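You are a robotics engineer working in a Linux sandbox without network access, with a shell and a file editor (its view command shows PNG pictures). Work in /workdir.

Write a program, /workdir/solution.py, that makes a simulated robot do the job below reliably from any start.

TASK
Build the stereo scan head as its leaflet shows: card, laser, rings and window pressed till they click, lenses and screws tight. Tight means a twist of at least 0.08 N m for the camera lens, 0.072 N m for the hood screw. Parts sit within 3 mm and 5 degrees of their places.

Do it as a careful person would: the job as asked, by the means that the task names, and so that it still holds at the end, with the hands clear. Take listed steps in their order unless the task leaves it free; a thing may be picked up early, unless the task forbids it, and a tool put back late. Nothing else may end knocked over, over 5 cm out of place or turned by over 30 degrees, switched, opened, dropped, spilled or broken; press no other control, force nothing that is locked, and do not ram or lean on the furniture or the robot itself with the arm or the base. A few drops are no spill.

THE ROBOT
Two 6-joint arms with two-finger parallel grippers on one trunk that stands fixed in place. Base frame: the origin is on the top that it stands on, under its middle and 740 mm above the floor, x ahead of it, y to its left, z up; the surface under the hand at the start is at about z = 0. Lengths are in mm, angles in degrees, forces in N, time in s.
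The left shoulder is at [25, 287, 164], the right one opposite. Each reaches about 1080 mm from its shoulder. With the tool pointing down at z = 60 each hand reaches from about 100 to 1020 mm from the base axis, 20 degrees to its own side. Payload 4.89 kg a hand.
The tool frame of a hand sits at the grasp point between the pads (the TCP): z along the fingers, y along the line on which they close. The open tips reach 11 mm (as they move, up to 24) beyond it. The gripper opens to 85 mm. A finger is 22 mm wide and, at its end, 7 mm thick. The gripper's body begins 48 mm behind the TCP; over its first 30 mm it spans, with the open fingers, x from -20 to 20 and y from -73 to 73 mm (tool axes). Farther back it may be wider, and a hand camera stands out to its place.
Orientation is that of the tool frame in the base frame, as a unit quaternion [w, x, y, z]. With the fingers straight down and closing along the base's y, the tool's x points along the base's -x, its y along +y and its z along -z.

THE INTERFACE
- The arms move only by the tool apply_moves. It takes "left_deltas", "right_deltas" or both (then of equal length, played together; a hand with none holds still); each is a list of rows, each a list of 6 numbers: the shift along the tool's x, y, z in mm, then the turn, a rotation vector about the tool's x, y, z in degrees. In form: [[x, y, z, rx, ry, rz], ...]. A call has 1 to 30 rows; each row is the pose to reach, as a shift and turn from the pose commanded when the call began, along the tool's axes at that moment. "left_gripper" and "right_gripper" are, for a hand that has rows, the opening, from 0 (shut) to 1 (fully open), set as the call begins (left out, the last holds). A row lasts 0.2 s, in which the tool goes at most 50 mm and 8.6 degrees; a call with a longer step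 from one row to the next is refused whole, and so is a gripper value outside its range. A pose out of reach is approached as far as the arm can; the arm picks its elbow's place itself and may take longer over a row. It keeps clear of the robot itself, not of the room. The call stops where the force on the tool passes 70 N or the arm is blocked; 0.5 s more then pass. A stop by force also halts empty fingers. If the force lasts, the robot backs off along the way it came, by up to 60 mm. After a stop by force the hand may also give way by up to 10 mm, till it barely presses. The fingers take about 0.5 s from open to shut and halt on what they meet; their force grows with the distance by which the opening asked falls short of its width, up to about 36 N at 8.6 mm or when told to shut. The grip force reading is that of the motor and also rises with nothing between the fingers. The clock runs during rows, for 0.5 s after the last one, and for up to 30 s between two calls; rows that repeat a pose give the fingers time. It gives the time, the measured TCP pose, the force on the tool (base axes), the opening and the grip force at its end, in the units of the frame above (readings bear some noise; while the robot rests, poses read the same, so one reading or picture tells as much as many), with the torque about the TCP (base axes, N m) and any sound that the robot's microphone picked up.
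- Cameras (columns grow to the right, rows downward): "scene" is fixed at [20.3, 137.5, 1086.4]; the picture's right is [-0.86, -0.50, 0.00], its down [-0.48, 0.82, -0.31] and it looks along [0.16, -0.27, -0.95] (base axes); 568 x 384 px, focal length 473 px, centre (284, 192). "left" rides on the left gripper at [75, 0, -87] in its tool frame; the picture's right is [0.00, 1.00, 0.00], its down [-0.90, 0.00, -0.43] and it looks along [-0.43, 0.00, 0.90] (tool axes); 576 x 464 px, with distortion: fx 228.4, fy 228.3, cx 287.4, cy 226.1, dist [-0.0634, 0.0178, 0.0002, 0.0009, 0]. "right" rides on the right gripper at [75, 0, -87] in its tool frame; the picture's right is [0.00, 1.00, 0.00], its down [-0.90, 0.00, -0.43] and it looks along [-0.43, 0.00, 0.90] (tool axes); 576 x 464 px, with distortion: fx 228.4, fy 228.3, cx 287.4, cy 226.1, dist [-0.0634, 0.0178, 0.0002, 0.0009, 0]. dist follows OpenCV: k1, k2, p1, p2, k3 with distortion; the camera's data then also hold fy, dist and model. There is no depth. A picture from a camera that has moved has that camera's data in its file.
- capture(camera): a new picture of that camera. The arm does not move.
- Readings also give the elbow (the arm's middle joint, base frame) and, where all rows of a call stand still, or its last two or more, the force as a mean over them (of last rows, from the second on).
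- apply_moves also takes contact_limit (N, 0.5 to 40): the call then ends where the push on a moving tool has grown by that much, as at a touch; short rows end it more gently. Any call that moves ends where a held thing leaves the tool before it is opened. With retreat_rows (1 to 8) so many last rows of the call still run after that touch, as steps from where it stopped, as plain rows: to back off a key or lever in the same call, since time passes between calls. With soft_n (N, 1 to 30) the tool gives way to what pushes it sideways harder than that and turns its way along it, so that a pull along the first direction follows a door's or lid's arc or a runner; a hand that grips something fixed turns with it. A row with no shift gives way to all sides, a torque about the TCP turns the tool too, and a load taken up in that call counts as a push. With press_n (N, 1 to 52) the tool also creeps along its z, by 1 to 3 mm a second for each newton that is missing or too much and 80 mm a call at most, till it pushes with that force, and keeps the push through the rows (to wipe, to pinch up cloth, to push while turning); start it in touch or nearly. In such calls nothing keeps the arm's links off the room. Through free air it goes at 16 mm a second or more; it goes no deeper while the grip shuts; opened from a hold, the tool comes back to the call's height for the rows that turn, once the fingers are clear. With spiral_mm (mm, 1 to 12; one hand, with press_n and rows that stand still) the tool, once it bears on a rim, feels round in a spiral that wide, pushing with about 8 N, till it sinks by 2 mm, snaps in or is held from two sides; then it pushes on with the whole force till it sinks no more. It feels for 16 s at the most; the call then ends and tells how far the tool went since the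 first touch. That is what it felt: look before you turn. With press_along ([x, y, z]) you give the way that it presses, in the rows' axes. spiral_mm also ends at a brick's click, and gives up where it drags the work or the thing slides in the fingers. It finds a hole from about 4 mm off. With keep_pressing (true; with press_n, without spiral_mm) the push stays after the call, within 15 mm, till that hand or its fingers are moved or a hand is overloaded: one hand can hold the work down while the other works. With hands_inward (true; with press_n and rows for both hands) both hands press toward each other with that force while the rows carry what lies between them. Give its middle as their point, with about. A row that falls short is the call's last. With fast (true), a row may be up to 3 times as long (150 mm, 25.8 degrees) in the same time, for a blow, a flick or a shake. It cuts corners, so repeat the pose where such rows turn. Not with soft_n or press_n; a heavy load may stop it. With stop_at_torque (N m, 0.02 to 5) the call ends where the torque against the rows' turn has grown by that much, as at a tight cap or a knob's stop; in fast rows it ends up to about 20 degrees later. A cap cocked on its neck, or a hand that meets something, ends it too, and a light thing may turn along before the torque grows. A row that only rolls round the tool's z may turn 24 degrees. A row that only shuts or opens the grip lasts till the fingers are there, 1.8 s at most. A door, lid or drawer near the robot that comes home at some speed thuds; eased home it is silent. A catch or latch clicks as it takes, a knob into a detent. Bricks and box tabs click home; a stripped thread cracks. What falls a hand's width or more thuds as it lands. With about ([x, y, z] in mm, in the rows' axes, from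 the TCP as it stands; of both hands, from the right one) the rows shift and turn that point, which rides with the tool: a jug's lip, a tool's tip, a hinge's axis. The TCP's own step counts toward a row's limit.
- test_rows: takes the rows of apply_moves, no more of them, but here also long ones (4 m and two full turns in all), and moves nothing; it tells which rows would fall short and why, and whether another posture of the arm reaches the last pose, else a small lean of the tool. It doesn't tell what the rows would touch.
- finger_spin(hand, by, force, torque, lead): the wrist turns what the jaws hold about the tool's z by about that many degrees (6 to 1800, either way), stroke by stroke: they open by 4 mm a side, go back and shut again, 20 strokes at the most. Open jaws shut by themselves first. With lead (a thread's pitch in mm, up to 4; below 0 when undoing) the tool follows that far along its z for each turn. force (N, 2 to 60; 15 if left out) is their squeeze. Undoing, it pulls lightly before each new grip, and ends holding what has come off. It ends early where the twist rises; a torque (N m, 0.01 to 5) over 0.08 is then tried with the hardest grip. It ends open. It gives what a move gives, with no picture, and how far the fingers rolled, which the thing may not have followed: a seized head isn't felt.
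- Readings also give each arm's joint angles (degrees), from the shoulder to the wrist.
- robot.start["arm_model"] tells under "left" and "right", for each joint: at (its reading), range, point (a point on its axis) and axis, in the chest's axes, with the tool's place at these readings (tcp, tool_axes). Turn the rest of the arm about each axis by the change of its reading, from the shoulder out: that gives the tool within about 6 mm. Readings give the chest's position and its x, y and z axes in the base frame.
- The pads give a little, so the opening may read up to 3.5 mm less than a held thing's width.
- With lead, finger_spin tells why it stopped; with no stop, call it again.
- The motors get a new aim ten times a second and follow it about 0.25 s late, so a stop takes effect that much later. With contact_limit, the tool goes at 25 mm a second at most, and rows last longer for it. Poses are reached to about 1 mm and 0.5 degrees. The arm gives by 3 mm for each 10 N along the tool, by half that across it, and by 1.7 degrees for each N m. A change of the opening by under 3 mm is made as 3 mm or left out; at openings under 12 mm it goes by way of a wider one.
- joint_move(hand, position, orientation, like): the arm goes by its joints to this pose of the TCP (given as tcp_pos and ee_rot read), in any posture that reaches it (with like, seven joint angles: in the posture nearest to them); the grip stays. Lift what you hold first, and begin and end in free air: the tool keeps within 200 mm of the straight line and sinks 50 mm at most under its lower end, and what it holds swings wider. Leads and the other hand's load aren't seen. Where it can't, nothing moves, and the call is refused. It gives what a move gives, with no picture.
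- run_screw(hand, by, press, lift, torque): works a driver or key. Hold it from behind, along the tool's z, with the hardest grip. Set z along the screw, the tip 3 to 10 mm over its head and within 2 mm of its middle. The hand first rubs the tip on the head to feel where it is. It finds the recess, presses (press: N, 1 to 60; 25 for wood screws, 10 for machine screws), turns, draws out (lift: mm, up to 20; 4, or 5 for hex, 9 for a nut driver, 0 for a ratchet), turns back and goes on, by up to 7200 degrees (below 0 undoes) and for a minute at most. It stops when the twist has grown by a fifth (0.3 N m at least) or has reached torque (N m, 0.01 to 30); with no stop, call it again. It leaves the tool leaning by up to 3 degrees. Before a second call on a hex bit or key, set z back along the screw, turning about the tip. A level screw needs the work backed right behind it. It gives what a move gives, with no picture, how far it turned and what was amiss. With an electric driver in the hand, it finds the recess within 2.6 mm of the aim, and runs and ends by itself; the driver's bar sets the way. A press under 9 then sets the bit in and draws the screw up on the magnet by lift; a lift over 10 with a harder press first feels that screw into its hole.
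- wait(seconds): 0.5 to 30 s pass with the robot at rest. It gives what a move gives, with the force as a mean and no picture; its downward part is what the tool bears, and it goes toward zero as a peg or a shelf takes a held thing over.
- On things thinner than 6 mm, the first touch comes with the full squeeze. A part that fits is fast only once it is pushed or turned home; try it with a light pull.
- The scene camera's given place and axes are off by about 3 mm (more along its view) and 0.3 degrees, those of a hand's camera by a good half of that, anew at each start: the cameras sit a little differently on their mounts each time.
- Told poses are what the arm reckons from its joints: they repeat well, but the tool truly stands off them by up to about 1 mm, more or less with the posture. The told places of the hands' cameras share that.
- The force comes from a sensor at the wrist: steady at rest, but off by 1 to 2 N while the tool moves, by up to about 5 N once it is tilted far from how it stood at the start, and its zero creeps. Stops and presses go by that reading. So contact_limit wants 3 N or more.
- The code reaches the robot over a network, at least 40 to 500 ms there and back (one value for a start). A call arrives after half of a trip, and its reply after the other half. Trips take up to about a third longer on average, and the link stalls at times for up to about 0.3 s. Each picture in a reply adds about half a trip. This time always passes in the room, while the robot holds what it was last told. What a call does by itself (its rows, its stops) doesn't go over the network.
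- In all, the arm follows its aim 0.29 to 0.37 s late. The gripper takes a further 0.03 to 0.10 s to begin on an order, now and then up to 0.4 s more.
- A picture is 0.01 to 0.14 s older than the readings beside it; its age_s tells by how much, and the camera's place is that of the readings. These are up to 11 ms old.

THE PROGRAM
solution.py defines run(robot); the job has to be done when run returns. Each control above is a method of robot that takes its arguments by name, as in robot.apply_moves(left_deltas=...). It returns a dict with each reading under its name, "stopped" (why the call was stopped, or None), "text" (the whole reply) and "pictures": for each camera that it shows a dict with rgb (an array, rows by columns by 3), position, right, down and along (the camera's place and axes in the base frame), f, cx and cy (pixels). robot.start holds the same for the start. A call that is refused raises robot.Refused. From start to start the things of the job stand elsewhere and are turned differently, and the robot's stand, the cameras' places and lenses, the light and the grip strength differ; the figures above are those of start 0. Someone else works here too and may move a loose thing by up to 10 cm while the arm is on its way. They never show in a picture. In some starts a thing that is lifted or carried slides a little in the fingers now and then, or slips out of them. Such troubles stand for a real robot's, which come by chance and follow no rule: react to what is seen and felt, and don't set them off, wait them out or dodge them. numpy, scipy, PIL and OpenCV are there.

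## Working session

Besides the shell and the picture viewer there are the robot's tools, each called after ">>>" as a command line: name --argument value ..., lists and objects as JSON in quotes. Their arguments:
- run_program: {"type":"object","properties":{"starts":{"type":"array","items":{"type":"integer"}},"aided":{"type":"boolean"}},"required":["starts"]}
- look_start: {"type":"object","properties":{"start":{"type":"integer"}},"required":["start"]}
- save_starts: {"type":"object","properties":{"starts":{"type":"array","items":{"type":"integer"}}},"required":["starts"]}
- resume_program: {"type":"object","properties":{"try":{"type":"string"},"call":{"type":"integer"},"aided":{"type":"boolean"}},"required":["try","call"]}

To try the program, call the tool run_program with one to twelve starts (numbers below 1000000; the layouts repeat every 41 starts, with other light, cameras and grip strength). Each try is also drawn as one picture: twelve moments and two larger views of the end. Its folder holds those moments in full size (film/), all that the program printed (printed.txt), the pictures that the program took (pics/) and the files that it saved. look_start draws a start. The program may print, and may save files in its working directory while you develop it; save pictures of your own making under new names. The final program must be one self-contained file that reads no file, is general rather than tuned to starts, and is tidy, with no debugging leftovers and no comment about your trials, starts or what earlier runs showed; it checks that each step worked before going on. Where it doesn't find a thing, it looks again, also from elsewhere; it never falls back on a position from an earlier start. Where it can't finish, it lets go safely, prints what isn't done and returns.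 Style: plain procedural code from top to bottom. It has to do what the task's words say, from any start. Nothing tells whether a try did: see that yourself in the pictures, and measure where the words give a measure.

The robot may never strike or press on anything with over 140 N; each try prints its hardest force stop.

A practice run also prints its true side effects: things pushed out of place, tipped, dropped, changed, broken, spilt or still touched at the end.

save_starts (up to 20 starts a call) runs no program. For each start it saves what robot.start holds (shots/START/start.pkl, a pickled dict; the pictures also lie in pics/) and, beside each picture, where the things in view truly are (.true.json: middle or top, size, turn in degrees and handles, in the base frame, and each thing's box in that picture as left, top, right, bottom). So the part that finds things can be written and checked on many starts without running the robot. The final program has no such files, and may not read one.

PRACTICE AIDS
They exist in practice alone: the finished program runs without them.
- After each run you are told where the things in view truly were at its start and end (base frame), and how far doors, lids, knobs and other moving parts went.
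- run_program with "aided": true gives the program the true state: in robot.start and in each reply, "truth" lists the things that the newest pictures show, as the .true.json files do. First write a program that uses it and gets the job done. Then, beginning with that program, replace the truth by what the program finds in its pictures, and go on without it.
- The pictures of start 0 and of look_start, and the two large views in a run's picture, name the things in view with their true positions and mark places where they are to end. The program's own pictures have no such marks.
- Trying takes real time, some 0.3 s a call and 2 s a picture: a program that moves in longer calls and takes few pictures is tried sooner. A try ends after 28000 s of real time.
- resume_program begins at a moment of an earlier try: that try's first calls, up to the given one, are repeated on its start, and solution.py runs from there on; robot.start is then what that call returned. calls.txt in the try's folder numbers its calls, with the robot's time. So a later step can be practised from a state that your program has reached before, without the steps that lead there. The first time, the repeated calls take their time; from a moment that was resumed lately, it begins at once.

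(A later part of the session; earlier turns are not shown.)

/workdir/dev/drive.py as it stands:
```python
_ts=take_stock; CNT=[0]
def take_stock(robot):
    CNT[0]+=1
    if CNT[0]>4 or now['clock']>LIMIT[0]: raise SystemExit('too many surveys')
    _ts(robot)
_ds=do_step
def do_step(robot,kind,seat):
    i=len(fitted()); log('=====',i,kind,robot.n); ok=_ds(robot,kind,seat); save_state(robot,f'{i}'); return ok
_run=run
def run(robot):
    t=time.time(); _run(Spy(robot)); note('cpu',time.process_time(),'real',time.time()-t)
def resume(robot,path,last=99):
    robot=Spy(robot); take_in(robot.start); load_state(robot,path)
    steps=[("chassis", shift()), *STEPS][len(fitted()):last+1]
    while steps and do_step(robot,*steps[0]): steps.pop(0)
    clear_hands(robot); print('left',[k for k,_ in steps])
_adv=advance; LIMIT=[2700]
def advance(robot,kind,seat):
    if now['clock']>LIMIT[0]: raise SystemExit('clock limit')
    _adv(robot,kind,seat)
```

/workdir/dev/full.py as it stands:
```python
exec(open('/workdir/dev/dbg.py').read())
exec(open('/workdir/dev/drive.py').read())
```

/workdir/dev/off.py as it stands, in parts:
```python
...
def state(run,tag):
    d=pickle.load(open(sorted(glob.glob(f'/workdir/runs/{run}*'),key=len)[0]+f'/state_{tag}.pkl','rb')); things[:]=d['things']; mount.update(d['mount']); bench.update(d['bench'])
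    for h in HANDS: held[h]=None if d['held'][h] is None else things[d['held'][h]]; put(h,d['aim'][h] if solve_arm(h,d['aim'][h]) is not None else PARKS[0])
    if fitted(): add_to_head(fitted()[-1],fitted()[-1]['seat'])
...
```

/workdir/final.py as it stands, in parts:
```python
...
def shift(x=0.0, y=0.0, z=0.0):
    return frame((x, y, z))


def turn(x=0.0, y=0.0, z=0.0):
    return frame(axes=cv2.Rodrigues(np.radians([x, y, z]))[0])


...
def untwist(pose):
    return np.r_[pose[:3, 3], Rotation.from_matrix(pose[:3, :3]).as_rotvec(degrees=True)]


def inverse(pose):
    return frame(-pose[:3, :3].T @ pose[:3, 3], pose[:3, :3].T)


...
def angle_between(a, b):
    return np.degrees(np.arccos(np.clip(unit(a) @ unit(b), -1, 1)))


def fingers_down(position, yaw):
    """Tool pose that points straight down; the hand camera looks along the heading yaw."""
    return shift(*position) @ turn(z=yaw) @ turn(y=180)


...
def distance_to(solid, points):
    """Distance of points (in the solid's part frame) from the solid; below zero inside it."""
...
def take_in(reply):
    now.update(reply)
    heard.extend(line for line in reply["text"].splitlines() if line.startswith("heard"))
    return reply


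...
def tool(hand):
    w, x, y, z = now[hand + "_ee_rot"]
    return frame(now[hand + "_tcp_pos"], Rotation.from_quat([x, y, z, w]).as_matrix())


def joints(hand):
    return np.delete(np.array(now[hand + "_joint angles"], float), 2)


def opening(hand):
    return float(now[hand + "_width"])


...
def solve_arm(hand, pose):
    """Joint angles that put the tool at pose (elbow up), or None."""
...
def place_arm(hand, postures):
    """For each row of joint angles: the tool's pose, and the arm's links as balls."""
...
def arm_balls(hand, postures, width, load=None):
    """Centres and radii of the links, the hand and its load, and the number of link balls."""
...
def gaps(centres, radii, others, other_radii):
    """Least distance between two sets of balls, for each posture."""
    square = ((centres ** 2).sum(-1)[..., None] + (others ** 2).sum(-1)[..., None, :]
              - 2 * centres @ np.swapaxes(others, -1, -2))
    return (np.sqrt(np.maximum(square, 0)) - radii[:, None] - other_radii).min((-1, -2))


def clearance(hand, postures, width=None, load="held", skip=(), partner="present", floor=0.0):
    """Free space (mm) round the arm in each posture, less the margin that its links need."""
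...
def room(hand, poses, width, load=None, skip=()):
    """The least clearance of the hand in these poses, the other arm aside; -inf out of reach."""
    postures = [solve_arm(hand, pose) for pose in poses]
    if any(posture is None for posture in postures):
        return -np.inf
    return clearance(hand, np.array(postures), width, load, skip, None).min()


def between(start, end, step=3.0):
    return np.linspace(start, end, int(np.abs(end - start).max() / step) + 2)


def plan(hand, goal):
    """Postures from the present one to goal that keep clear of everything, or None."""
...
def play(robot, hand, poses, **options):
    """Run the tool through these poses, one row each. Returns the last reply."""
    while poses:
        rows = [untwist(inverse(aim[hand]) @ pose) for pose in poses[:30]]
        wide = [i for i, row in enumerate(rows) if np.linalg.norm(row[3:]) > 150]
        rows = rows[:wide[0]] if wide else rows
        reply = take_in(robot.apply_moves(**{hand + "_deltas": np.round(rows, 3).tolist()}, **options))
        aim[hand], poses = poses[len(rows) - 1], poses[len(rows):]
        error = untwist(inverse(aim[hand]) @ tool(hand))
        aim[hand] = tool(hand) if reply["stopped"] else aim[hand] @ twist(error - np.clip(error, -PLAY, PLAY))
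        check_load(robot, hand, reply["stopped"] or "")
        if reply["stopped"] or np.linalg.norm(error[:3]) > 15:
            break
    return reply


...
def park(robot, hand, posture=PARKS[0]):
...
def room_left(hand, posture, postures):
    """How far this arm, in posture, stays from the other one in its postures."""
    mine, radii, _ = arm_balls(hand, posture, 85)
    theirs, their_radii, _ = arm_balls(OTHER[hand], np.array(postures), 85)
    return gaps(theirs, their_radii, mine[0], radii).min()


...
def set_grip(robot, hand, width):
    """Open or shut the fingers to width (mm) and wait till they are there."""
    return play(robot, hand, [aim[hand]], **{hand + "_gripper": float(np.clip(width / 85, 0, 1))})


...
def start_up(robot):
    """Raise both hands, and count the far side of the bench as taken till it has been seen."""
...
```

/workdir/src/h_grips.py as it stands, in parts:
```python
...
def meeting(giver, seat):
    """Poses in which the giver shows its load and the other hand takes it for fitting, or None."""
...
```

```bash
cd /workdir; dev/lg 031_start3 220 | grep -B14 -m1 "no way aside"; echo; dev/lg 031_start11 200 | grep -B8 -m1 "no way aside"; echo;  dev/lg 031_start5 200 | grep -B8 -m1 "no free way"; for d in runs/03[01]*; do grep -h "TROUBLE" $d/log.txt | cut -c12-90| sort | uniq -c | sed "s/^/$(basename $d)/"; done | grep -v slipped
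```

```text
  > head 0.75 7 127 [-0.85  0.81  0.    0.    0.    0.2 ]
STATE 7 call 385
===== 8 screw 385
  > way screw left 8.22 False 21 40.0
#386 811.5 {'left': 1, 'left_gripper': 0.24705882352941178} l:[267.9, 115.4, 126.6] F[-0.1, 0.5, -0.4] w20.9  
#387 815.5 {'left': 16} l:[255.5, -362.3, 63.6] F[-0.1, 0.8, 0.9] w20.9 
#388 snap left by approach
  > close screw [0.83 0.52 0.82 0.57 0.46 0.38] 0.95 [ 0.14 -1.21  1.13 -1.21 -0.    0.15]
#389 817.2 {'left': 1} l:[252.0, -361.8, 57.7] F[0.0, 1.8, 1.2] w20.9 
#390 819.6 {'left': 5, 'contact_limit': 5} l:[228.2, -358.9, 29.3] F[0.4, 1.9, 1.2] w20.9 
#391 821.7 {'left': 7, 'contact_limit': 3} l:[224.5, -358.1, 25.7] F[0.7, 1.6, 1.9] w20.9 | stopped in row 7 (left hand) TOUCH
  > short -0.14
#392 823.1 {'left': 1, 'left_gripper': 0.0} l:[224.6, -358.2, 25.8] F[0.6, 1.6, 0.8] w4.0  
#393 825.0 {'left': 5} l:[256.9, -362.6, 63.4] F[-0.2, 1.1, -0.1] w4.0 
  > TROUBLE the right hand finds no way aside

#649 1804.0 {'left': 1, 'left_gripper': 0.24705882352941178} l:[437.5, 483.1, 467.2] F[-0.6, -0.8, -0.2] w20.7  
#650 1807.6 {'right': 14} r:[437.0, -484.0, 466.9] F[-0.2, 0.6, -1.1] w20.7  
#651 1814.7 {'left': 30} l:[516.1, -4.3, 523.0] F[-0.4, -0.2, 0.3] w20.7  
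#652 1819.0 {'left': 18} l:[311.4, -340.5, 73.6] F[-0.4, -0.5, 0.0] w20.7  
#653 snap left by approach
  > close screw [0.62 0.69 0.65 0.62 0.49] 0.8 [  3.54   1.38  28.83 176.19  -0.   -21.63]
  > way screw left 10.61 False 21 20.0
#654 1820.6 {'left': 1, 'left_gripper': 0.24705882352941178} l:[311.4, -340.4, 73.4] F[-0.4, -0.5, -0.4] w20.7  
  > TROUBLE the right hand finds no way aside

  > found window 0.84 [ 312.6 -402.4    0. ] [0. 0. 1.]
  > found ring 0.82 [339.31 -77.84   0.  ] [0. 0. 1.]
  > found ring 0.81 [314.15 138.73   0.  ] [0. 0. 1.]
  > found lens 0.78 [202.01 213.9   12.  ] [ 0.9  -0.43  0.05]
  > found lens 0.69 [139.34  62.51  12.  ] [-0.37 -0.93  0.05]
  > found screw 0.83 [366.75   9.82   1.77] [-0.59  0.8   0.12]
#1672 5873.6 {'left': 1, 'left_gripper': 0.21176470588235294} l:[437.9, 482.2, 467.1] F[0.1, -0.3, 0.8] w18.0  
#1673 5883.2 {'right': 22} r:[16.5, -577.3, 725.0] F[-2.0, -2.7, -2.9] w10.0  
  > TROUBLE the left hand finds no free way
030_start11      1  the left hand missed the screw
030_start11      1  the screw does not go in
030_start11     24  there is no room to take the screw
030_start5      1  the hood does not sit as it should
030_start5      1  the screw does not go in
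030_start5      2  the screw does not sit as it should
030_start5     14  there is no room to take the screw
030_start7      1  the right hand missed the screw
030_start7     19  there is no room to take the lens
031_start11      2  the lens is not tight
031_start11      1  the right hand finds no way aside
031_start11      7  the right hand missed the screw
031_start11     11  the screw is not tight
031_start14      1  the screw is not tight
031_start2      1  the screw does not go in
031_start2      4  the screw is not tight
031_start3     35  the right hand finds no way aside
031_start5      1  the laser does not go in
031_start5      3  the left hand finds no free way
031_start5     14  the screw is not tight
031_start6     17  the screw is not tight
031_start7      2  row 1 steps farther than a row can; nothing moved
031_start7      1  the screw does not go in
031_start9     18  the screw is not tight
```

```bash
cd /workdir; cat dev/lib.py | head -30; cat > /tmp/a.py <<'E'
exec(open('/workdir/dev/off.py').read())
state('031_start3','8')
for h in HANDS: print(h,joints(h).round(),tool(h)[:3,3],held[h] and held[h]['kind'])
def parts(hand,q,floor=48):
    load=held[hand]; centres,radii,links=arm_balls(hand,q,opening(hand),load)
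    o=OTHER[hand]; th,tr,_=arm_balls(o,joints(o),opening(o),held[o])
    return dict(all=clearance(hand,q,floor=floor)[0].round(1),nopartner=clearance(hand,q,floor=floor,partner=None)[0].round(1),gap=gaps(centres,radii,th[0],tr)[0].round(1))
print(parts('right',joints('right')))
for P in PARKS: print(P,parts('right',P),plan('right',P) is not None)
print([ (round(f,2),parts('right',joints('right')*(1-f)+f*PARKS[0])['all']) for f in np.linspace(0,1,11)])
r=meeting('left',STEPS[7][1]); print(r and r[0][:3].round(1))
q=solve_arm('left',r[0]); print(q, plan('left',q))
way=np.vstack([between(joints('left'),q,8),[q]])
print([room_left('right',P,way) for P in [joints('right'),*PARKS]])
E
python3 /tmp/a.py
```

```text
import glob,pickle,json,sys,os,time
for _f in sorted(glob.glob('/workdir/src/*.py')): exec(compile(open(_f).read(),_f,'exec'))
np.set_printoptions(precision=2, suppress=True, linewidth=170)
def grid(ims,n,path='/workdir/v/a.png'):
    h=max(i.shape[0] for i in ims); w=max(i.shape[1] for i in ims)
    ims=[cv2.copyMakeBorder(i,0,h-i.shape[0],0,w-i.shape[1],cv2.BORDER_CONSTANT) for i in ims]
    while len(ims)%n: ims.append(np.zeros_like(ims[0]))
    cv2.imwrite(path,np.vstack([np.hstack(ims[i:i+n]) for i in range(0,len(ims),n)])[...,::-1])
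def u8(shot): return np.clip(shot['layers'][...,:3]/4096*225,0,255).astype(np.uint8)
def overlay(shot,items,s=3,half=None,at=None,screens=()):
    pts=[]
    for model,pose in items:
        e=visible_edges(model,pose,shot,screens)
        if len(e): pts.append(project(shot,carry(pose,e[:,:3])))
    im=u8(shot); H,W=im.shape[:2]
    al=np.vstack(pts) if pts else np.array([[W/2,H/2]])
    if at is not None: al=project(shot,np.atleast_2d(at))
    if half is None: lo=np.maximum(al.min(0)-12,0).astype(int); hi=np.minimum(al.max(0)+12,(W,H)).astype(int)
    else:
        c=np.clip((al.min(0)+al.max(0))/2,half,np.array((W,H))-half); lo=(c-half).astype(int); hi=lo+2*np.array(half)
    im=cv2.resize(im[lo[1]:hi[1],lo[0]:hi[0]],None,fx=s,fy=s,interpolation=cv2.INTER_CUBIC)
    for k,P in enumerate(pts):
        for p in P: cv2.circle(im,tuple((((p-lo+0.5)*s-0.5)*16).astype(int)),16,[(255,0,255),(0,255,0),(0,255,255)][k%3],-1,cv2.LINE_AA,4)
    return im
def rect(shot,T,xr,yr,s,tick=10):
    xs=np.arange(xr[0],xr[1],1/s); ys=np.arange(yr[1],yr[0],-1/s)
    X=np.stack(np.broadcast_arrays(xs[None,:],ys[:,None],0.),-1)
    uv=project(shot,carry(T,X)).astype(np.float32)
    im=cv2.remap(u8(shot),uv[...,0],uv[...,1],cv2.INTER_CUBIC)
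    if tick:
left [58. 67. 28. 66. 61. 42.] [ 256.65 -362.97   63.87] screw
right [-30. -15.  85.  70.  90.   0.] [ 437.18 -483.04  466.59] None
{'all': np.float64(43.6), 'nopartner': np.float64(46.0), 'gap': np.float64(61.6)}
[-30. -15.  85.  70.  90.   0.] {'all': np.float64(43.6), 'nopartner': np.float64(46.0), 'gap': np.float64(61.6)} True
[-160.  -10.   20.   10.   90.    0.] {'all': np.float64(46.0), 'nopartner': np.float64(46.0), 'gap': np.float64(103.7)} False
[-90. -10.  20.  10.  90.   0.] {'all': np.float64(-24.5), 'nopartner': np.float64(46.0), 'gap': np.float64(-6.5)} False
[(np.float64(0.0), np.float64(43.6)), (np.float64(0.1), np.float64(43.6)), (np.float64(0.2), np.float64(43.6)), (np.float64(0.3), np.float64(43.6)), (np.float64(0.4), np.float64(43.6)), (np.float64(0.5), np.float64(43.6)), (np.float64(0.6), np.float64(43.6)), (np.float64(0.7), np.float64(43.6)), (np.float64(0.8), np.float64(43.6)), (np.float64(0.9), np.float64(43.6)), (np.float64(1.0), np.float64(43.6))]
NoneTraceback (most recent call last):
  File "/tmp/a.py", line 12, in <module>
    q=solve_arm('left',r[0]); print(q, plan('left',q))
                       ~^^^
TypeError: 'NoneType' object is not subscriptable
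```

```bash
cd /workdir; grep -h -i -E "robot's body|meet|out of reach" runs/0{2[0-9],3[0-9]}*/log.txt | sed 's/apply_moves//; s/stops so far[^|]*//' | cut -c1-420 | awk 'NR%2==1' | head -14; grep -l -E "robot's body|out of reach" runs/*/log.txt
```

```text
#209 392.5  {'right_deltas': 30} r:[144.9, 112.2, 419.4] F[0.4, -1.4, -0.7] w44.5 right hand out of reach, approached as far as the arm can: row 22 (row 22: the arm would meet the other arm; short by 35.0 mm and 4.0 degrees) | 
#289 560.6  {'left_deltas': 5, 'contact_limit': 5} l:[25.9, -265.5, 44.1] F[-0.2, 0.2, 0.6] w42.0 left hand out of reach, approached as far as the arm can: row 4 (row 4: the arm would meet the robot's body; short by 8.0 mm and 0.0 degrees) | 
#303 577.6  {'left_deltas': 5, 'contact_limit': 5} l:[25.9, -265.3, 40.9] F[-0.4, 0.0, 0.0] w42.0 left hand out of reach, approached as far as the arm can: row 4 (row 4: the arm would meet the robot's body; short by 5.0 mm and 0.0 degrees) | 
#317 595.2  {'left_deltas': 5, 'contact_limit': 5} l:[25.6, -264.9, 39.3] F[-0.4, 0.2, 0.2] w42.0 left hand out of reach, approached as far as the arm can: row 5 (row 5: the arm would meet the robot's body; short by 10.0 mm and 0.0 degrees) | 
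#461 979.7  {'left_deltas': 5, 'contact_limit': 5} l:[158.8, -326.2, 42.1] F[1.0, -0.6, 0.2] w20.9 left hand out of reach, approached as far as the arm can: row 5 (row 5: the arm would meet the robot's body; short by 10.0 mm and 0.0 degrees) | 
#475 995.2  {'left_deltas': 5, 'contact_limit': 5} l:[158.5, -327.1, 40.1] F[1.2, -0.6, 0.5] w20.9 left hand out of reach, approached as far as the arm can: row 5 (row 5: the arm would meet the robot's body; short by 9.0 mm and 0.0 degrees) | 
#489 1011.2  {'left_deltas': 5, 'contact_limit': 5} l:[158.8, -326.1, 41.0] F[0.9, -0.8, 0.9] w20.9 left hand out of reach, approached as far as the arm can: row 5 (row 5: the arm would meet the robot's body; short by 10.0 mm and 0.0 degrees) | 
#503 1027.2  {'left_deltas': 5, 'contact_limit': 5} l:[158.9, -325.3, 42.6] F[1.1, -1.2, 0.8] w20.9 left hand out of reach, approached as far as the arm can: row 4 (row 4: the arm would meet the robot's body; short by 4.0 mm and 0.0 degrees) | 
#517 1043.1  {'left_deltas': 5, 'contact_limit': 5} l:[158.6, -325.0, 44.9] F[1.2, -0.5, 0.2] w20.9 left hand out of reach, approached as far as the arm can: row 4 (row 4: the arm would meet the robot's body; short by 6.0 mm and 0.0 degrees) | 
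#531 1059.5  {'left_deltas': 5, 'contact_limit': 5} l:[158.2, -326.5, 39.7] F[1.6, -1.2, 1.2] w20.9 left hand out of reach, approached as far as the arm can: row 5 (row 5: the arm would meet the robot's body; short by 8.0 mm and 0.0 degrees) | 
#545 1076.1  {'left_deltas': 5, 'contact_limit': 5} l:[158.3, -325.9, 42.5] F[1.6, -1.1, 0.5] w20.9 left hand out of reach, approached as far as the arm can: row 4 (row 4: the arm would meet the robot's body; short by 5.0 mm and 0.0 degrees) | 
#559 1092.3  {'left_deltas': 5, 'contact_limit': 5} l:[158.4, -325.9, 40.2] F[1.7, -1.0, 0.8] w20.9 left hand out of reach, approached as far as the arm can: row 5 (row 5: the arm would meet the robot's body; short by 9.0 mm and 0.0 degrees) | 
#573 1108.9  {'left_deltas': 5, 'contact_limit': 5} l:[158.9, -327.5, 38.3] F[1.4, -0.8, 0.5] w20.9 left hand out of reach, approached as far as the arm can: row 5 (row 5: the arm would meet the robot's body; short by 7.0 mm and 0.0 degrees) | 
#587 1125.2  {'left_deltas': 5, 'contact_limit': 5} l:[158.8, -324.9, 45.1] F[1.5, -1.0, 0.6] w20.9 left hand out of reach, approached as far as the arm can: row 4 (row 4: the arm would meet the robot's body; short by 6.0 mm and 0.0 degrees) | 
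runs/028_start0/log.txt
runs/028_start1/log.txt
runs/029_start0/log.txt
runs/031_start11/log.txt
```

```bash
cd /workdir; dev/lg 031_start11 330 | grep -B12 -m1 "robot's body" | cut -c1-330; dev/lg 031_start11 330 | grep "robot's body" | cut -c1-130; dev/lg 031_start11 330 | grep -i "body\|short by" | tail -4 | cut -c1-330; grep -A3 -m2 "robot's body" runs/031_start11/log.txt | tail -3 | cut -c1-500
```

```text
  > short 7.49
#567 1674.6 {'right': 1, 'right_gripper': 0.24705882352941178} r:[293.0, -340.6, 31.9] F[-0.4, 0.1, -0.7] w20.0  
#568 1676.2 {'right': 4} r:[291.9, -340.4, 75.5] F[-0.6, 0.3, -1.3] w20.0  
  > TROUBLE the right hand missed the screw
  > way screw right 26.04 False 21 0.0
#569 1677.6 {'right': 1, 'right_gripper': 0.24705882352941178} r:[292.0, -340.4, 75.4] F[-0.3, 0.6, -1.4] w20.0  
#570 1683.1 {'right': 23} r:[292.9, -340.4, 124.8] F[0.2, 0.2, -1.2] w20.0  
#571 1685.2 {'right': 7} r:[293.3, -340.1, 74.5] F[-0.5, 0.0, -0.7] w20.0  
#572 snap right by approach
  > close screw [0.69 0.45 0.74 0.46] 0.94 [-0.23 -0.95 -1.89 -2.69  0.    0.33]
#573 1686.8 {'right': 1} r:[294.5, -339.8, 66.9] F[-0.3, 0.1, -1.2] w20.0  
#574 1689.0 {'right': 5, 'contact_limit': 5} r:[294.9, -339.9, 30.9] F[-0.5, 0.4, -0.5] w20.0  
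#575 1690.6 {'right': 8, 'contact_limit': 3} r:[294.8, -340.0, 30.0] F[-0.3, 0.4, -0.6] w20.0 right hand out of reach, approached as far as the arm can: row 3 (row 3: the arm would meet the robot's body; short by 3.0 mm and 0.0 degrees) 
#575 1690.6 {'right': 8, 'contact_limit': 3} r:[294.8, -340.0, 30.0] F[-0.3, 0.4, -0.6] w20.0 right hand out of reach, approached 
#638 1784.4 {'right': 5, 'contact_limit': 5} r:[292.9, -340.7, 34.1] F[-0.1, 0.8, -0.5] w20.7 right hand out of reach, approached 
#646 1799.8 {'right': 5, 'contact_limit': 5} r:[292.6, -340.4, 33.8] F[-0.2, 0.6, -0.1] w20.7 right hand out of reach, approached 
#1874 6449.6 {'right': 2} r:[185.5, -260.6, 122.3] F[0.5, 0.6, -0.3] w36.8 right hand out of reach, approached as far as the arm c
#1875 6450.6 {'right': 7, 'contact_limit': 4} r:[185.5, -260.6, 122.3] F[0.7, 0.5, -0.2] w36.8 right hand out of reach, approached
#1876 6451.6 {'right': 3} r:[185.4, -260.5, 122.3] F[0.6, 0.4, 0.2] w36.8 right hand out of reach, approached as far as the arm ca
#1881 6459.4 {'right': 13, 'contact_limit': 3} r:[184.4, -260.3, 113.2] F[0.2, 0.6, 0.0] w0.0 right hand out of reach, approached 
#1886 6465.4 {'right': 2} r:[184.8, -260.1, 121.5] F[0.7, 0.2, -0.2] w36.1 right hand out of reach, approached as far as the arm c
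#1887 6466.4 {'right': 7, 'contact_limit': 4} r:[184.8, -260.1, 121.6] F[0.9, 0.5, -0.1] w36.1 right hand out of reach, approached
#1888 6467.4 {'right': 3} r:[184.8, -260.1, 121.5] F[0.8, 0.7, 0.1] w36.1 right hand out of reach, approached as far as the arm ca
#1893 6475.7 {'right': 13, 'contact_limit': 3} r:[184.7, -260.2, 111.0] F[0.9, 0.6, 0.0] w0.0 right hand out of reach, approached 
#1886 6465.4 {'right': 2} r:[184.8, -260.1, 121.5] F[0.7, 0.2, -0.2] w36.1 right hand out of reach, approached as far as the arm can: row 2 (row 2: the arm would meet the robot's body; short by 11.0 mm and 0.0 degrees) 
#1887 6466.4 {'right': 7, 'contact_limit': 4} r:[184.8, -260.1, 121.6] F[0.9, 0.5, -0.1] w36.1 right hand out of reach, approached as far as the arm can: row 1 (row 1: the arm would meet the robot's body; short by 5.0 mm and 0.0 degrees) 
#1888 6467.4 {'right': 3} r:[184.8, -260.1, 121.5] F[0.8, 0.7, 0.1] w36.1 right hand out of reach, approached as far as the arm can: row 1 (row 1: the arm would meet the robot's body; short by 0.0 mm and 4.0 degrees) 
#1893 6475.7 {'right': 13, 'contact_limit': 3} r:[184.7, -260.2, 111.0] F[0.9, 0.6, 0.0] w0.0 right hand out of reach, approached as far as the arm can: row 7 (row 7: the arm would meet the robot's body; short by 5.0 mm and 0.0 degrees) 
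  > short 9.69
#639 1785.4 apply_moves {'right_deltas': 1, 'right_gripper': 0.24705882352941178} r:[292.9, -340.7, 34.2] F[-0.3, 0.5, -0.9] w20.7 left_mean force: [-0.56, -0.77, -0.22] | right_mean force: [-0.21, 0.56, -0.61] 
#640 1787.0 apply_moves {'right_deltas': 4} r:[292.1, -340.3, 74.3] F[-0.3, 0.2, -1.1] w20.7  
```

```bash
cd /workdir; cat > solution.py <<'E'
exec(open('/workdir/dev/dbg.py').read())
def run(robot):
    take_in(robot.start); start_up(robot); bench['fixtures']=[]
    seed=int(os.getcwd().split('start')[-1]); rng=np.random.default_rng(seed); hand=HANDS[seed%2]
    park(robot,OTHER[hand],PARKS[1]); park(robot,hand); set_grip(robot,hand,30)
    out=[]; t=time.time(); M=MIRROR[hand]
    while time.time()-t<330:
        p=rng.uniform((-40,-560,20),(420,260,130)); p[2]=rng.choice([24,p[2]])
        lean=rng.choice([0,0,0,20,-20,40,-40])
        T=M@fingers_down(p,rng.uniform(-180,180))@turn(y=lean)@M
        if lean: T=shift(z=8)@T
        r=room(hand,[T],30); 
        if r<-15: continue
        if np.hypot(p[0]-60,p[1]+420)>340 and np.hypot(p[0],p[1])>230 and r>15: continue
        H=shift(z=200)@T; q=solve_arm(hand,H)
        if q is None: continue
        path=np.linspace(joints(hand),q,12)[1:]
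        if clearance(hand,path).min()<5: continue
        poses=[*place_arm(hand,path)[0],shift(z=100)@T,shift(z=50)@T,T]
        rows=[untwist(inverse(aim[hand])@P) for P in poses]
        try: rep=robot.test_rows(**{hand+'_deltas':np.round(rows,3).tolist()})['text']
        except robot.Refused as e: rep='REFUSED '+str(e)
        out.append((hand,T,r,rep))
    pickle.dump(out,open('self.pkl','wb')); print(len(out))
E
```

```text
(no output)
```

>>> run_program --starts '[0,1,2,3]'

```text
start 0: the program ran to its end; ended at 234 s after 1274 calls; force stops 0; side effects: none; picture: runs/033_start0/film.png
truly, at the start (base frame, mm): scan head chassis middle [253.0, -59.0, 23.0], turned -92.0 degrees; copper heat sink middle [153.0, -127.0, 17.0], turned 129.0 degrees; camera module middle [16.0, 81.0, 18.0], turned 173.0 degrees; camera module middle [361.0, 216.0, 18.0], turned 138.0 degrees; scan head hood middle [353.0, -50.0, 25.0], turned -90.0 degrees; circuit card middle [379.0, -276.0, 22.0], turned -68.0 degrees; laser module middle [428.0, -174.0, 10.0], turned 91.0 degrees; camera lens middle [139.0, 86.0, 13.0], turned 40.0 degrees; camera lens middle [103.0, -49.0, 13.0], turned -162.0 degrees; lamp ring middle [302.0, 146.0, 6.0], turned -112.0 degrees; lamp ring middle [544.0, 219.0, 6.0], turned -63.0 degrees; laser window middle [156.0, -209.0, 8.0], turned -72.0 degrees; scan head leaflet middle [589.0, -84.0, 133.0], turned -94.0 degrees; target tower middle [335.0, 272.0, 52.0], turned -90.0 degrees; cross screwdriver middle [429.0, -19.0, 15.0], turned -96.0 degrees; target tower middle [335.0, 328.0, 52.0], turned -90.0 degrees
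truly, at the end (base frame, mm): scan head chassis middle [253.0, -59.0, 23.0], turned -92.0 degrees; copper heat sink middle [153.0, -127.0, 17.0], turned 129.0 degrees; camera module middle [16.0, 81.0, 18.0], turned 173.0 degrees; camera module middle [361.0, 216.0, 18.0], turned 138.0 degrees; scan head hood middle [353.0, -50.0, 25.0], turned -90.0 degrees; circuit card middle [379.0, -276.0, 22.0], turned -68.0 degrees; laser module middle [428.0, -174.0, 10.0], turned 91.0 degrees; camera lens middle [139.0, 86.0, 13.0], turned 40.0 degrees; camera lens middle [103.0, -49.0, 13.0], turned -162.0 degrees; lamp ring middle [302.0, 146.0, 6.0], turned -112.0 degrees; lamp ring middle [544.0, 219.0, 6.0], turned -63.0 degrees; laser window middle [156.0, -209.0, 8.0], turned -72.0 degrees; set-up leaflet middle [592.0, 520.0, 133.0], turned -90.0 degrees; target tower middle [335.0, 328.0, 52.0], turned -90.0 degrees
1268

start 1: the program ran to its end; ended at 113 s after 1577 calls; force stops 0; side effects: none; picture: runs/033_start1/film.png
truly, at the start (base frame, mm): scan head chassis middle [188.0, -75.0, 23.0], turned 174.0 degrees; copper heat sink middle [241.0, 10.0, 17.0], turned -95.0 degrees; camera module middle [105.0, 110.0, 18.0], turned 29.0 degrees; camera module middle [87.0, 192.0, 18.0], turned 111.0 degrees; scan head hood middle [360.0, -63.0, 25.0], turned -92.0 degrees; circuit card middle [362.0, -271.0, 22.0], turned -59.0 degrees; laser module middle [509.0, -312.0, 10.0], turned 177.0 degrees; camera lens middle [237.0, 102.0, 13.0], turned 133.0 degrees; camera lens middle [149.0, 38.0, 13.0], turned 108.0 degrees; hood screw middle [425.0, -171.0, 3.0], turned -144.0 degrees; lamp ring middle [417.0, 130.0, 6.0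], turned 180.0 degrees; lamp ring middle [339.0, 198.0, 6.0], turned 19.0 degrees; laser window middle [188.0, -210.0, 8.0], turned -94.0 degrees; scan head leaflet middle [592.0, -56.0, 133.0], turned -91.0 degrees; cross screwdriver middle [448.0, -26.0, 15.0], turned -86.0 degrees; target tower middle [335.0, 272.0, 52.0], turned -90.0 degrees
truly, at the end (base frame, mm): scan head chassis middle [188.0, -75.0, 23.0], turned 174.0 degrees; copper heat sink middle [241.0, 10.0, 17.0], turned -95.0 degrees; camera module middle [105.0, 110.0, 18.0], turned 29.0 degrees; camera module middle [87.0, 192.0, 18.0], turned 111.0 degrees; scan head hood middle [360.0, -63.0, 25.0], turned -92.0 degrees; circuit card middle [362.0, -271.0, 22.0], turned -59.0 degrees; laser module middle [509.0, -312.0, 10.0], turned 177.0 degrees; camera lens middle [237.0, 102.0, 13.0], turned 133.0 degrees; camera lens middle [149.0, 38.0, 13.0], turned 108.0 degrees; hood screw middle [425.0, -171.0, 3.0], turned -144.0 degrees; lamp ring middle [417.0, 130.0, 6.0], turned 180.0 degrees; lamp ring middle [339.0, 198.0, 6.0], turned 19.0 degrees; laser window middle [188.0, -210.0, 8.0], turned -94.0 degrees
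1571

start 2: the program ran to its end; ended at 202 s after 1335 calls; force stops 0; side effects: none; picture: runs/033_start2/film.png
truly, at the start (base frame, mm): scan head chassis middle [274.0, -80.0, 23.0], turned -86.0 degrees; copper heat sink middle [189.0, -51.0, 17.0], turned 49.0 degrees; camera module middle [259.0, 144.0, 18.0], turned -13.0 degrees; camera module middle [204.0, 95.0, 18.0], turned -24.0 degrees; scan head hood middle [354.0, -79.0, 25.0], turned -90.0 degrees; circuit card middle [370.0, -302.0, 22.0], turned -61.0 degrees; laser module middle [222.0, -471.0, 10.0], turned -45.0 degrees; camera lens middle [459.0, 220.0, 13.0], turned 56.0 degrees; camera lens middle [166.0, -136.0, 13.0], turned -151.0 degrees; lamp ring middle [102.0, 196.0, 6.0], turned 74.0 degrees; lamp ring middle [355.0, 100.0, 6.0], turned -58.0 degrees; laser window middle [221.0, -252.0, 8.0], turned -77.0 degrees; scan head leaflet middle [596.0, -133.0, 133.0], turned -89.0 degrees; cross screwdriver middle [454.0, -78.0, 15.0], turned -88.0 degrees; turntable leaflet middle [517.0, -815.0, 133.0], turned -90.0 degrees; target tower middle [335.0, 222.0, 52.0], turned -90.0 degrees
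truly, at the end (base frame, mm): scan head chassis middle [274.0, -80.0, 23.0], turned -86.0 degrees; copper heat sink middle [189.0, -51.0, 17.0], turned 49.0 degrees; camera module middle [259.0, 144.0, 18.0], turned -13.0 degrees; camera module middle [204.0, 95.0, 18.0], turned -24.0 degrees; scan head hood middle [354.0, -79.0, 25.0], turned -90.0 degrees; circuit card middle [370.0, -302.0, 22.0], turned -61.0 degrees; laser module middle [222.0, -471.0, 10.0], turned -45.0 degrees; camera lens middle [459.0, 220.0, 13.0], turned 56.0 degrees; camera lens middle [166.0, -136.0, 13.0], turned -151.0 degrees; lamp ring middle [102.0, 196.0, 6.0], turned 74.0 degrees; lamp ring middle [355.0, 100.0, 6.0], turned -58.0 degrees; laser window middle [221.0, -252.0, 8.0], turned -77.0 degrees; set-up leaflet middle [592.0, 470.0, 133.0], turned -90.0 degrees
1329

start 3: the program ran to its end; ended at 237 s after 1216 calls; force stops 0; side effects: none; picture: runs/033_start3/film.png
truly, at the start (base frame, mm): scan head chassis middle [271.0, 11.0, 23.0], turned 90.0 degrees; copper heat sink middle [331.0, -368.0, 17.0], turned -27.0 degrees; camera module middle [127.0, 142.0, 18.0], turned 43.0 degrees; camera module middle [118.0, -113.0, 18.0], turned 3.0 degrees; scan head hood middle [361.0, -25.0, 25.0], turned -88.0 degrees; circuit card middle [380.0, -259.0, 22.0], turned -69.0 degrees; laser module middle [117.0, -273.0, 10.0], turned 40.0 degrees; camera lens middle [219.0, 189.0, 13.0], turned -17.0 degrees; camera lens middle [154.0, 222.0, 13.0], turned 80.0 degrees; lamp ring middle [407.0, 267.0, 6.0], turned 101.0 degrees; lamp ring middle [354.0, 137.0, 6.0], turned -89.0 degrees; laser window middle [161.0, 21.0, 8.0], turned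 -22.0 degrees; scan head leaflet middle [587.0, -52.0, 133.0], turned -90.0 degrees; cross screwdriver middle [437.0, -58.0, 15.0], turned -93.0 degrees; target tower middle [335.0, 272.0, 52.0], turned -90.0 degrees; roller middle [333.0, -565.0, 27.0], turned 0.0 degrees
truly, at the end (base frame, mm): scan head chassis middle [271.0, 11.0, 23.0], turned 90.0 degrees; copper heat sink middle [331.0, -368.0, 17.0], turned -27.0 degrees; camera module middle [127.0, 142.0, 18.0], turned 43.0 degrees; camera module middle [118.0, -113.0, 18.0], turned 3.0 degrees; scan head hood middle [361.0, -25.0, 25.0], turned -88.0 degrees; circuit card middle [380.0, -259.0, 22.0], turned -69.0 degrees; laser module middle [117.0, -273.0, 10.0], turned 40.0 degrees; camera lens middle [219.0, 189.0, 13.0], turned -17.0 degrees; camera lens middle [154.0, 222.0, 13.0], turned 80.0 degrees; lamp ring middle [407.0, 267.0, 6.0], turned 101.0 degrees; hood screw middle [226.0, -358.0, 3.0], turned -122.0 degrees; lamp ring middle [354.0, 137.0, 6.0], turned -89.0 degrees; laser window middle [161.0, 21.0, 8.0], turned -22.0 degrees
1210
```

```bash
cd /workdir; cp dev/full.py solution.py; cat > /tmp/a.py <<'E'
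exec(open('/workdir/dev/off.py').read())
import collections
D=[d for f in glob.glob('/workdir/runs/033*/self.pkl') for d in pickle.load(open(f,'rb'))]
print(len(D)); C=collections.Counter(re.sub(r'[-\d.]+','#',d[3])[:150] for d in D)
for k,v in C.most_common(8): print(v,repr(k))
bad=[d for d in D if 'short' in d[3] and d[2]>0]
print(len(bad),len([d for d in D if d[2]>0]))
for d in bad[:4]: print(d[3])
E
python3 /tmp/a.py
```

```text
5378
4286 'every row is in reach'
123 'left hand would fall short: row #, #, #, #, # (row #: joint # at its end (# is at the shoulder); short by # mm and # degrees; another posture of the a'
120 'right hand would fall short: row #, #, #, #, # (row #: joint # at its end (# is at the shoulder); short by # mm and # degrees; another posture of the '
120 'right hand would fall short: row #, #, #, #, #, # (row #: joint # at its end (# is at the shoulder); short by # mm and # degrees; another posture of t'
111 'right hand would fall short: row #, #, #, # (row #: joint # at its end (# is at the shoulder); short by # mm and # degrees; another posture of the arm'
107 'left hand would fall short: row #, #, #, #, #, # (row #: joint # at its end (# is at the shoulder); short by # mm and # degrees; another posture of th'
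105 'left hand would fall short: row #, #, #, # (row #: joint # at its end (# is at the shoulder); short by # mm and # degrees; another posture of the arm '
74 "right hand would fall short: row # (row #: the arm would meet the robot's body; short by # mm and # degrees; no clear posture reaches the last pose fr"
919 5055
right hand would fall short: row 10, 11, 12, 13, 14 (row 10: joint 6 at its end (1 is at the shoulder); short by 7.0 mm and 52.0 degrees; another posture of the arm reaches the last pose)
right hand would fall short: row 13, 14 (row 13: the arm would meet the robot's body; short by 16.0 mm and 0.0 degrees; no clear posture reaches the last pose from here; it does with the tool turned by [-12.0, -9.0, 0.0] degrees about the base axes)
right hand would fall short: row 14 (row 14: the arm would meet the robot's body; short by 9.0 mm and 0.0 degrees; no clear posture reaches the last pose from here; it does with the tool turned by [7.0, 13.0, 0.0] degrees about the base axes)
right hand would fall short: row 11, 12, 13, 14 (row 11: joint 6 at its end (1 is at the shoulder); short by 11.0 mm and 60.0 degrees; another posture of the arm reaches the last pose)
```

```bash
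cd /workdir; cat > /tmp/a.py <<'E'
exec(open('/workdir/dev/off.py').read())
import collections
D=[d for f in glob.glob('/workdir/runs/033*/self.pkl') for d in pickle.load(open(f,'rb'))]
C=collections.Counter((re.findall(r'\(row (\d+): ([^;(]*)',d[3]) or [0])[0] for d in D if d[2]>0); print(C)
G=[d for d in D if 'every' in d[3]]; B=[d for d in D if re.search(r"\(row 1[234]: the arm would meet",d[3])]
print(len(G),len(B))
def feats(hand,T):
    q=solve_arm(hand,T); c,r,l=arm_balls(hand,q,30); c=c[0]@MIRROR[hand][:3,:3]
    return q,c,r,l
rows=[]
for hand,T,r,t in B:
    row=int(re.search(r'\(row (\d+)',t)[1]); s=float(re.search(r'short by ([\d.]+)',t)[1])
    T2=shift(z={14:0,13:50,12:100}[row]+s)@T
    if solve_arm(hand,T2) is None: continue
    q,c,rr,l=feats(hand,T2); M=MIRROR[hand]@T2@MIRROR[hand]
    d=np.linalg.norm(c[l-6:,None]-c[None,:l-6],axis=2)-rr[l-6:,None]-rr[None,:l-6]; d[:3,16:]=999; i,j=np.unravel_index(d.argmin(),d.shape)
    rows.append((room(hand,[T2],30),r,M[:3,3].round(),round(angle_between(T[:3,2],-UP)),q.round(),(i-6,j,round(d.min()))))
rows.sort(key=lambda x:-x[0])
for x in rows[:45]: print(round(x[0],1),round(x[1],1),*x[2:])
E
python3 /tmp/a.py
```

```text
Counter({0: 4136, ('10', 'joint 6 at its end '): 242, ('11', 'joint 6 at its end '): 213, ('9', 'joint 6 at its end '): 213, ('14', "the arm would meet the robot's body"): 105, ('8', 'joint 6 at its end '): 92, ('12', "the arm would meet the robot's body"): 29, ('13', "the arm would meet the robot's body"): 22, ('11', 'joint 2 at its end '): 1, ('11', "the arm would meet the robot's body"): 1, ('10', "the arm would meet the robot's body"): 1})
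4286 265
50.4 44.7 [ 289. -439.   49.] 0 [-40. -33. 159. 126.  90. 149.] (np.int64(-3), np.int64(25), 23)
48.5 50.0 [ 276. -356.   54.] 0 [-20. -36. 159. 123.  90.  61.] (np.int64(-3), np.int64(25), 23)
47.4 42.3 [ 381. -370.   73.] 20 [-20. -20. 159. 158.  85. -14.] (np.int64(-3), np.int64(25), 22)
46.9 38.9 [ 293. -443.   46.] 0 [ -41.  -31.  159.  128.   90. -140.] (np.int64(-3), np.int64(25), 23)
43.9 45.2 [ 285. -405.   53.] 0 [-33. -35. 159. 123.  90.  77.] (np.int64(-3), np.int64(25), 23)
42.5 45.5 [ 224. -266.   54.] 0 [  7. -36. 159. 123.  90.  94.] (np.int64(-3), np.int64(25), 23)
40.9 31.9 [ 256. -182.   41.] 20 [  6. -19. 159. 141.  70. -86.] (np.int64(-3), np.int64(25), 20)
39.9 31.9 [ 304. -262.   40.] 20 [-15. -23. 159. 133.  70.  81.] (np.int64(-3), np.int64(25), 20)
39.9 31.9 [ 158. -130.   40.] 20 [ 26. -19. 159. 140.  70.  92.] (np.int64(-3), np.int64(25), 20)
39.8 34.8 [ 346. -307.   40.] 20 [-23. -19. 159. 141.  70.  93.] (np.int64(-3), np.int64(25), 20)
39.8 35.8 [ 132. -191.   39.] 0 [ 39. -27. 159. 132.  90. 161.] (np.int64(-3), np.int64(25), 23)
39.7 30.7 [ 293. -190.   41.] 40 [-14. -13. 159. 131.  53.  65.] (np.int64(-3), np.int64(25), 18)
39.4 31.9 [ 246. -508.   42.] 20 [-40. -23. 159. 134. 110. -84.] (np.int64(-2), np.int64(25), 20)
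39.3 39.0 [ 321. -341.  112.] 20 [-10. -42. 158. 136.  93.   7.] (np.int64(-2), np.int64(25), 23)
38.9 32.9 [ 265. -294.   38.] 0 [ -2. -27. 159. 132.  90. 168.] (np.int64(-3), np.int64(25), 23)
38.5 32.5 [ 338. -354.   39.] 20 [-36. -23. 159. 131.  70.  77.] (np.int64(-3), np.int64(25), 20)
37.9 31.9 [ 388. -443.   38.] 20 [-44. -13. 159. 154.  72. -66.] (np.int64(-3), np.int64(25), 20)
37.3 31.3 [ -23. -192.   36.] 0 [ 77. -25. 159. 134.  90. -34.] (np.int64(-3), np.int64(25), 23)
36.9 31.9 [ 394. -406.   37.] 20 [-36. -11. 159. 159.  73. -59.] (np.int64(-3), np.int64(25), 21)
36.9 31.9 [ 114. -227.   37.] 20 [ 59. -22. 159. 133. 110. -78.] (np.int64(-2), np.int64(25), 20)
36.8 30.7 [192. -24.  82.] 40 [ 43.   6. 159. 203.  74. -20.] (np.int64(-3), np.int64(25), 21)
36.3 25.3 [ 298. -474.   35.] 0 [-46. -25. 159. 134.  90. 102.] (np.int64(-3), np.int64(25), 23)
36.3 25.3 [  89. -178.   35.] 0 [ 50. -25. 159. 134.  90.  21.] (np.int64(-3), np.int64(25), 23)
36.3 25.3 [ 158. -196.   35.] 0 [ 33. -25. 159. 134.  90.  36.] (np.int64(-3), np.int64(25), 23)
36.3 25.3 [ 215. -232.   35.] 0 [ 17. -25. 159. 134.  90. -77.] (np.int64(-3), np.int64(25), 23)
35.3 25.3 [ 220. -234.   34.] 0 [ 16. -24. 159. 135.  90.  86.] (np.int64(-3), np.int64(25), 23)
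35.3 25.3 [ 279. -312.   34.] 0 [ -7. -24. 159. 135.  90. 148.] (np.int64(-3), np.int64(25), 23)
35.3 25.3 [ 252. -268.   34.] 0 [  5. -24. 159. 135.  90. 160.] (np.int64(-3), np.int64(25), 23)
35.3 25.3 [ 273. -298.   34.] 0 [ -3. -24. 159. 135.  90. 123.] (np.int64(-3), np.int64(25), 23)
35.0 35.0 [ 257. -441.   84.] 20 [ -22.  -40.  159.  123.  109. -105.] (np.int64(-2), np.int64(25), 20)
34.3 25.3 [  81. -175.   33.] 0 [ 52. -24. 159. 135.  90. -70.] (np.int64(-2), np.int64(25), 23)
34.3 25.3 [ 159. -195.   33.] 0 [ 33. -23. 159. 135.  90. 134.] (np.int64(-3), np.int64(25), 23)
34.3 25.3 [ 240. -253.   33.] 0 [ 10. -23. 159. 135.  90.  63.] (np.int64(-3), np.int64(25), 23)
34.3 25.3 [  43. -175.   33.] 0 [ 61. -24. 159. 135.  90. 107.] (np.int64(-3), np.int64(25), 23)
34.3 25.3 [ 290. -333.   33.] 0 [-12. -24. 159. 135.  90. 105.] (np.int64(-3), np.int64(25), 23)
34.3 25.3 [ 305. -444.   33.] 0 [ -39.  -23.  159.  135.   90. -139.] (np.int64(-3), np.int64(25), 23)
34.3 25.3 [ 305. -431.   33.] 0 [ -36.  -24.  159.  135.   90. -114.] (np.int64(-3), np.int64(25), 23)
34.3 25.3 [ 293. -500.   33.] 0 [ -52.  -23.  159.  135.   90. -131.] (np.int64(-3), np.int64(25), 23)
34.3 25.3 [ -25. -190.   33.] 0 [ 77. -24. 159. 135.  90.  79.] (np.int64(-3), np.int64(25), 23)
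33.3 25.3 [ 305. -449.   32.] 0 [-40. -23. 159. 136.  90. 132.] (np.int64(-3), np.int64(25), 23)
33.3 25.3 [ 305. -391.   32.] 0 [-26. -23. 159. 136.  90. -20.] (np.int64(-3), np.int64(25), 23)
33.3 25.3 [ 109. -177.   32.] 0 [ 46. -23. 159. 136.  90.  -8.] (np.int64(-3), np.int64(25), 23)
33.3 25.3 [ -16. -184.   32.] 0 [ 75. -23. 159. 136.  90. -32.] (np.int64(-3), np.int64(25), 23)
33.3 25.3 [  11. -178.   32.] 0 [ 69. -23. 159. 136.  90.  45.] (np.int64(-3), np.int64(25), 23)
33.3 25.3 [ 305. -386.   32.] 0 [-25. -23. 159. 136.  90. 115.] (np.int64(-3), np.int64(25), 23)
```

```bash
cd /workdir; sed -i 's/for x in rows\[:45\]: print/for x in [x for x in rows if x[4][2]<157.5][:25]: print/' /tmp/a.py; cat >> /tmp/a.py <<'E'
good=[(room(h,[T],30),T[:3,3].round(),solve_arm(h,T).round()) for h,T,r,t in G if r<0]
print(len(good),len([d for d in D if d[2]<0]))
E
python3 /tmp/a.py | tail -27
```

```text
4286 265
24.2 -14.5 [ 243. -403.  320.] 0 [-41. -53. 122.  69.  90.  99.] (np.int64(-3), np.int64(25), 23)
16.0 -4.8 [ 121. -243.  166.] 0 [ 25. -58. 145.  87.  90. 123.] (np.int64(-3), np.int64(25), 23)
15.8 -4.0 [ -15. -253.  171.] 0 [ 67. -59. 145.  85.  90. 131.] (np.int64(-3), np.int64(25), 23)
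15.6 -0.9 [  93. -239.  168.] 0 [ 33. -59. 145.  86.  90. 130.] (np.int64(-3), np.int64(25), 23)
15.4 -3.4 [  39. -239.  210.] 20 [ 42. -45. 134.  70.  87.  10.] (np.int64(-3), np.int64(25), 23)
15.1 -8.1 [  97. -237.  168.] 0 [ 33. -58. 145.  87.  90.  61.] (np.int64(-3), np.int64(25), 23)
15.1 -0.0 [ 230. -345.  166.] 0 [-22. -59. 145.  87.  90.  56.] (np.int64(-3), np.int64(25), 23)
14.8 -12.5 [ 107. -239.  172.] 0 [ 30. -58. 144.  86.  90. -74.] (np.int64(-3), np.int64(25), 23)
14.7 -7.4 [ -25. -255.  176.] 0 [ 71. -58. 144.  85.  90. 110.] (np.int64(-3), np.int64(25), 23)
14.6 5.6 [ 189. -508.  209.] 20 [-81. -45. 134.  70.  95. -13.] (np.int64(-2), np.int64(25), 22)
14.6 -8.8 [ 153. -259.  172.] 0 [ 14. -59. 144.  86.  90.  64.] (np.int64(-3), np.int64(25), 23)
14.6 10.1 [  37. -236.  213.] 20 [ 42. -45. 134.  69.  85.  13.] (np.int64(-3), np.int64(25), 22)
14.5 15.2 [ 230. -495.  205.] 20 [ -79.  -45.  135.   71.   86. -168.] (np.int64(-3), np.int64(25), 23)
14.4 -11.8 [ 195. -317.  208.] 0 [-15. -63. 139.  77.  90. 160.] (np.int64(-3), np.int64(25), 23)
14.3 -10.4 [  46. -248.  212.] 0 [ 44. -62. 139.  77.  90. 140.] (np.int64(-3), np.int64(25), 23)
13.7 -2.1 [ -11. -243.  144.] 0 [ 67. -57. 148.  91.  90. -55.] (np.int64(-3), np.int64(25), 23)
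13.5 -4.8 [  49. -232.  168.] 0 [ 48. -58. 145.  87.  90. 102.] (np.int64(-3), np.int64(25), 23)
13.4 6.9 [ 176. -318.  201.] 20 [ -4. -45. 135.  72.  96. 164.] (np.int64(-2), np.int64(25), 22)
13.3 -13.8 [ -31. -256.  171.] 0 [ 73. -58. 145.  87.  90.  95.] (np.int64(-3), np.int64(25), 23)
13.3 -9.2 [  82. -234.  171.] 0 [ 38. -58. 145.  86.  90. -86.] (np.int64(-3), np.int64(25), 23)
13.2 -9.8 [ 201. -307.  183.] 0 [  -9.  -60.  143.   83.   90. -121.] (np.int64(-3), np.int64(25), 23)
13.0 -7.2 [  83. -231.  163.] 0 [ 38. -57. 146.  89.  90.  79.] (np.int64(-3), np.int64(25), 23)
13.0 15.7 [  26. -235.  192.] 40 [ 46. -27. 132.  65.  86.   5.] (np.int64(-3), np.int64(25), 22)
13.0 14.2 [  62. -236.  197.] 40 [ 35. -27. 131.  64.  86.   4.] (np.int64(-3), np.int64(25), 23)
12.8 5.1 [ 215. -308.  143.] 0 [ -9. -57. 149.  92.  90.  58.] (np.int64(-3), np.int64(25), 23)
150 323
```

```bash
cd /workdir; cat > /tmp/b.py <<'E'
exec(open('/tmp/a.py').read().split('rows=[]')[0])
def F(hand,T):
    q,c,r,l=feats(hand,T); out={}
    for nm,a in (('w1',slice(l-9,l-6)),('w2',slice(l-6,l-3)),('w3',slice(l-3,l)),('hand',slice(l,None))):
        for nb,b in (('base',slice(0,3)),('sh',slice(3,6)),('up',slice(6,16))): out[nm+nb]=gaps(c[a][None],r[a],c[b],r[b])[0]
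        out[nm+'pl']=min((distance_to(p,c[a])-r[a]).min() for p in PLINTHS)
        out[nm+'tr']=min((distance_to(p,c[a])-r[a]).min() for p in TRUNK)
    return out
good=[F(h,T) for h,T,r,t in G if r<25]
keys=list(good[0]); gm={k:min(g[k] for g in good) for k in keys}; print({k:round(v) for k,v in gm.items()})
for hand,T,r,t in B:
    row=int(re.search(r'\(row (\d+)',t)[1]); s=float(re.search(r'short by ([\d.]+)',t)[1])
    T2=shift(z={14:0,13:50,12:100}[row]+s)@T; q=solve_arm(hand,T2)
    if q is None or q[2]>157.5: continue
    f=F(hand,T2); ks=sorted(keys,key=lambda k:f[k]-gm[k])[:2]; rows=globals().setdefault('rows',[]); rows.append((ks[0],round(f[ks[0]]),round(room(hand,[T2],30)),row,s))
by=collections.defaultdict(list)
for r in rows: by[r[0]].append(r[1:])
for k,v in by.items(): print(k,len(v),sorted(v)[::-1][:8])
E
python3 /tmp/b.py | tail -12
```

```text
Counter({0: 4136, ('10', 'joint 6 at its end '): 242, ('11', 'joint 6 at its end '): 213, ('9', 'joint 6 at its end '): 213, ('14', "the arm would meet the robot's body"): 105, ('8', 'joint 6 at its end '): 92, ('12', "the arm would meet the robot's body"): 29, ('13', "the arm would meet the robot's body"): 22, ('11', 'joint 2 at its end '): 1, ('11', "the arm would meet the robot's body"): 1, ('10', "the arm would meet the robot's body"): 1})
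4286 265
{'w1base': 34, 'w1sh': 42, 'w1up': 49, 'w1pl': 5, 'w1tr': 29, 'w2base': 74, 'w2sh': 28, 'w2up': 25, 'w2pl': 14, 'w2tr': 3, 'w3base': 89, 'w3sh': 63, 'w3up': 101, 'w3pl': -13, 'w3tr': 15, 'handbase': 15, 'handsh': 8, 'handup': 54, 'handpl': -10, 'handtr': -11}
handsh 79 [(28, 16, 14, 52.0), (28, 16, 13, 34.0), (28, 16, 13, 32.0), (27, 15, 14, 40.0), (27, 15, 13, 49.0), (27, 15, 13, 47.0), (27, 15, 13, 39.0), (27, 15, 13, 38.0)]
handup 87 [(125, 24, 12, 102.0), (124, 11, 12, 101.0), (72, 15, 13, 35.0), (70, 15, 14, 51.0), (69, 15, 13, 22.0), (68, 13, 13, 38.0), (68, 6, 13, 15.0), (67, 14, 14, 41.0)]
w3up 2 [(111, 9, 14, 18.0), (105, 7, 14, 31.0)]
handbase 6 [(26, 1, 13, 19.0), (23, -3, 13, 16.0), (22, -2, 12, 90.0), (19, -7, 14, 13.0), (18, -7, 14, 50.0), (15, -10, 12, 54.0)]
handtr 4 [(-1, -5, 14, 38.0), (-3, -7, 14, 41.0), (-15, -19, 14, 26.0), (-16, -20, 14, 39.0)]
handpl 5 [(8, 8, 14, 31.0), (5, 5, 13, 10.0), (3, 3, 13, 8.0), (-1, -1, 12, 86.0), (-10, -10, 12, 76.0)]
```

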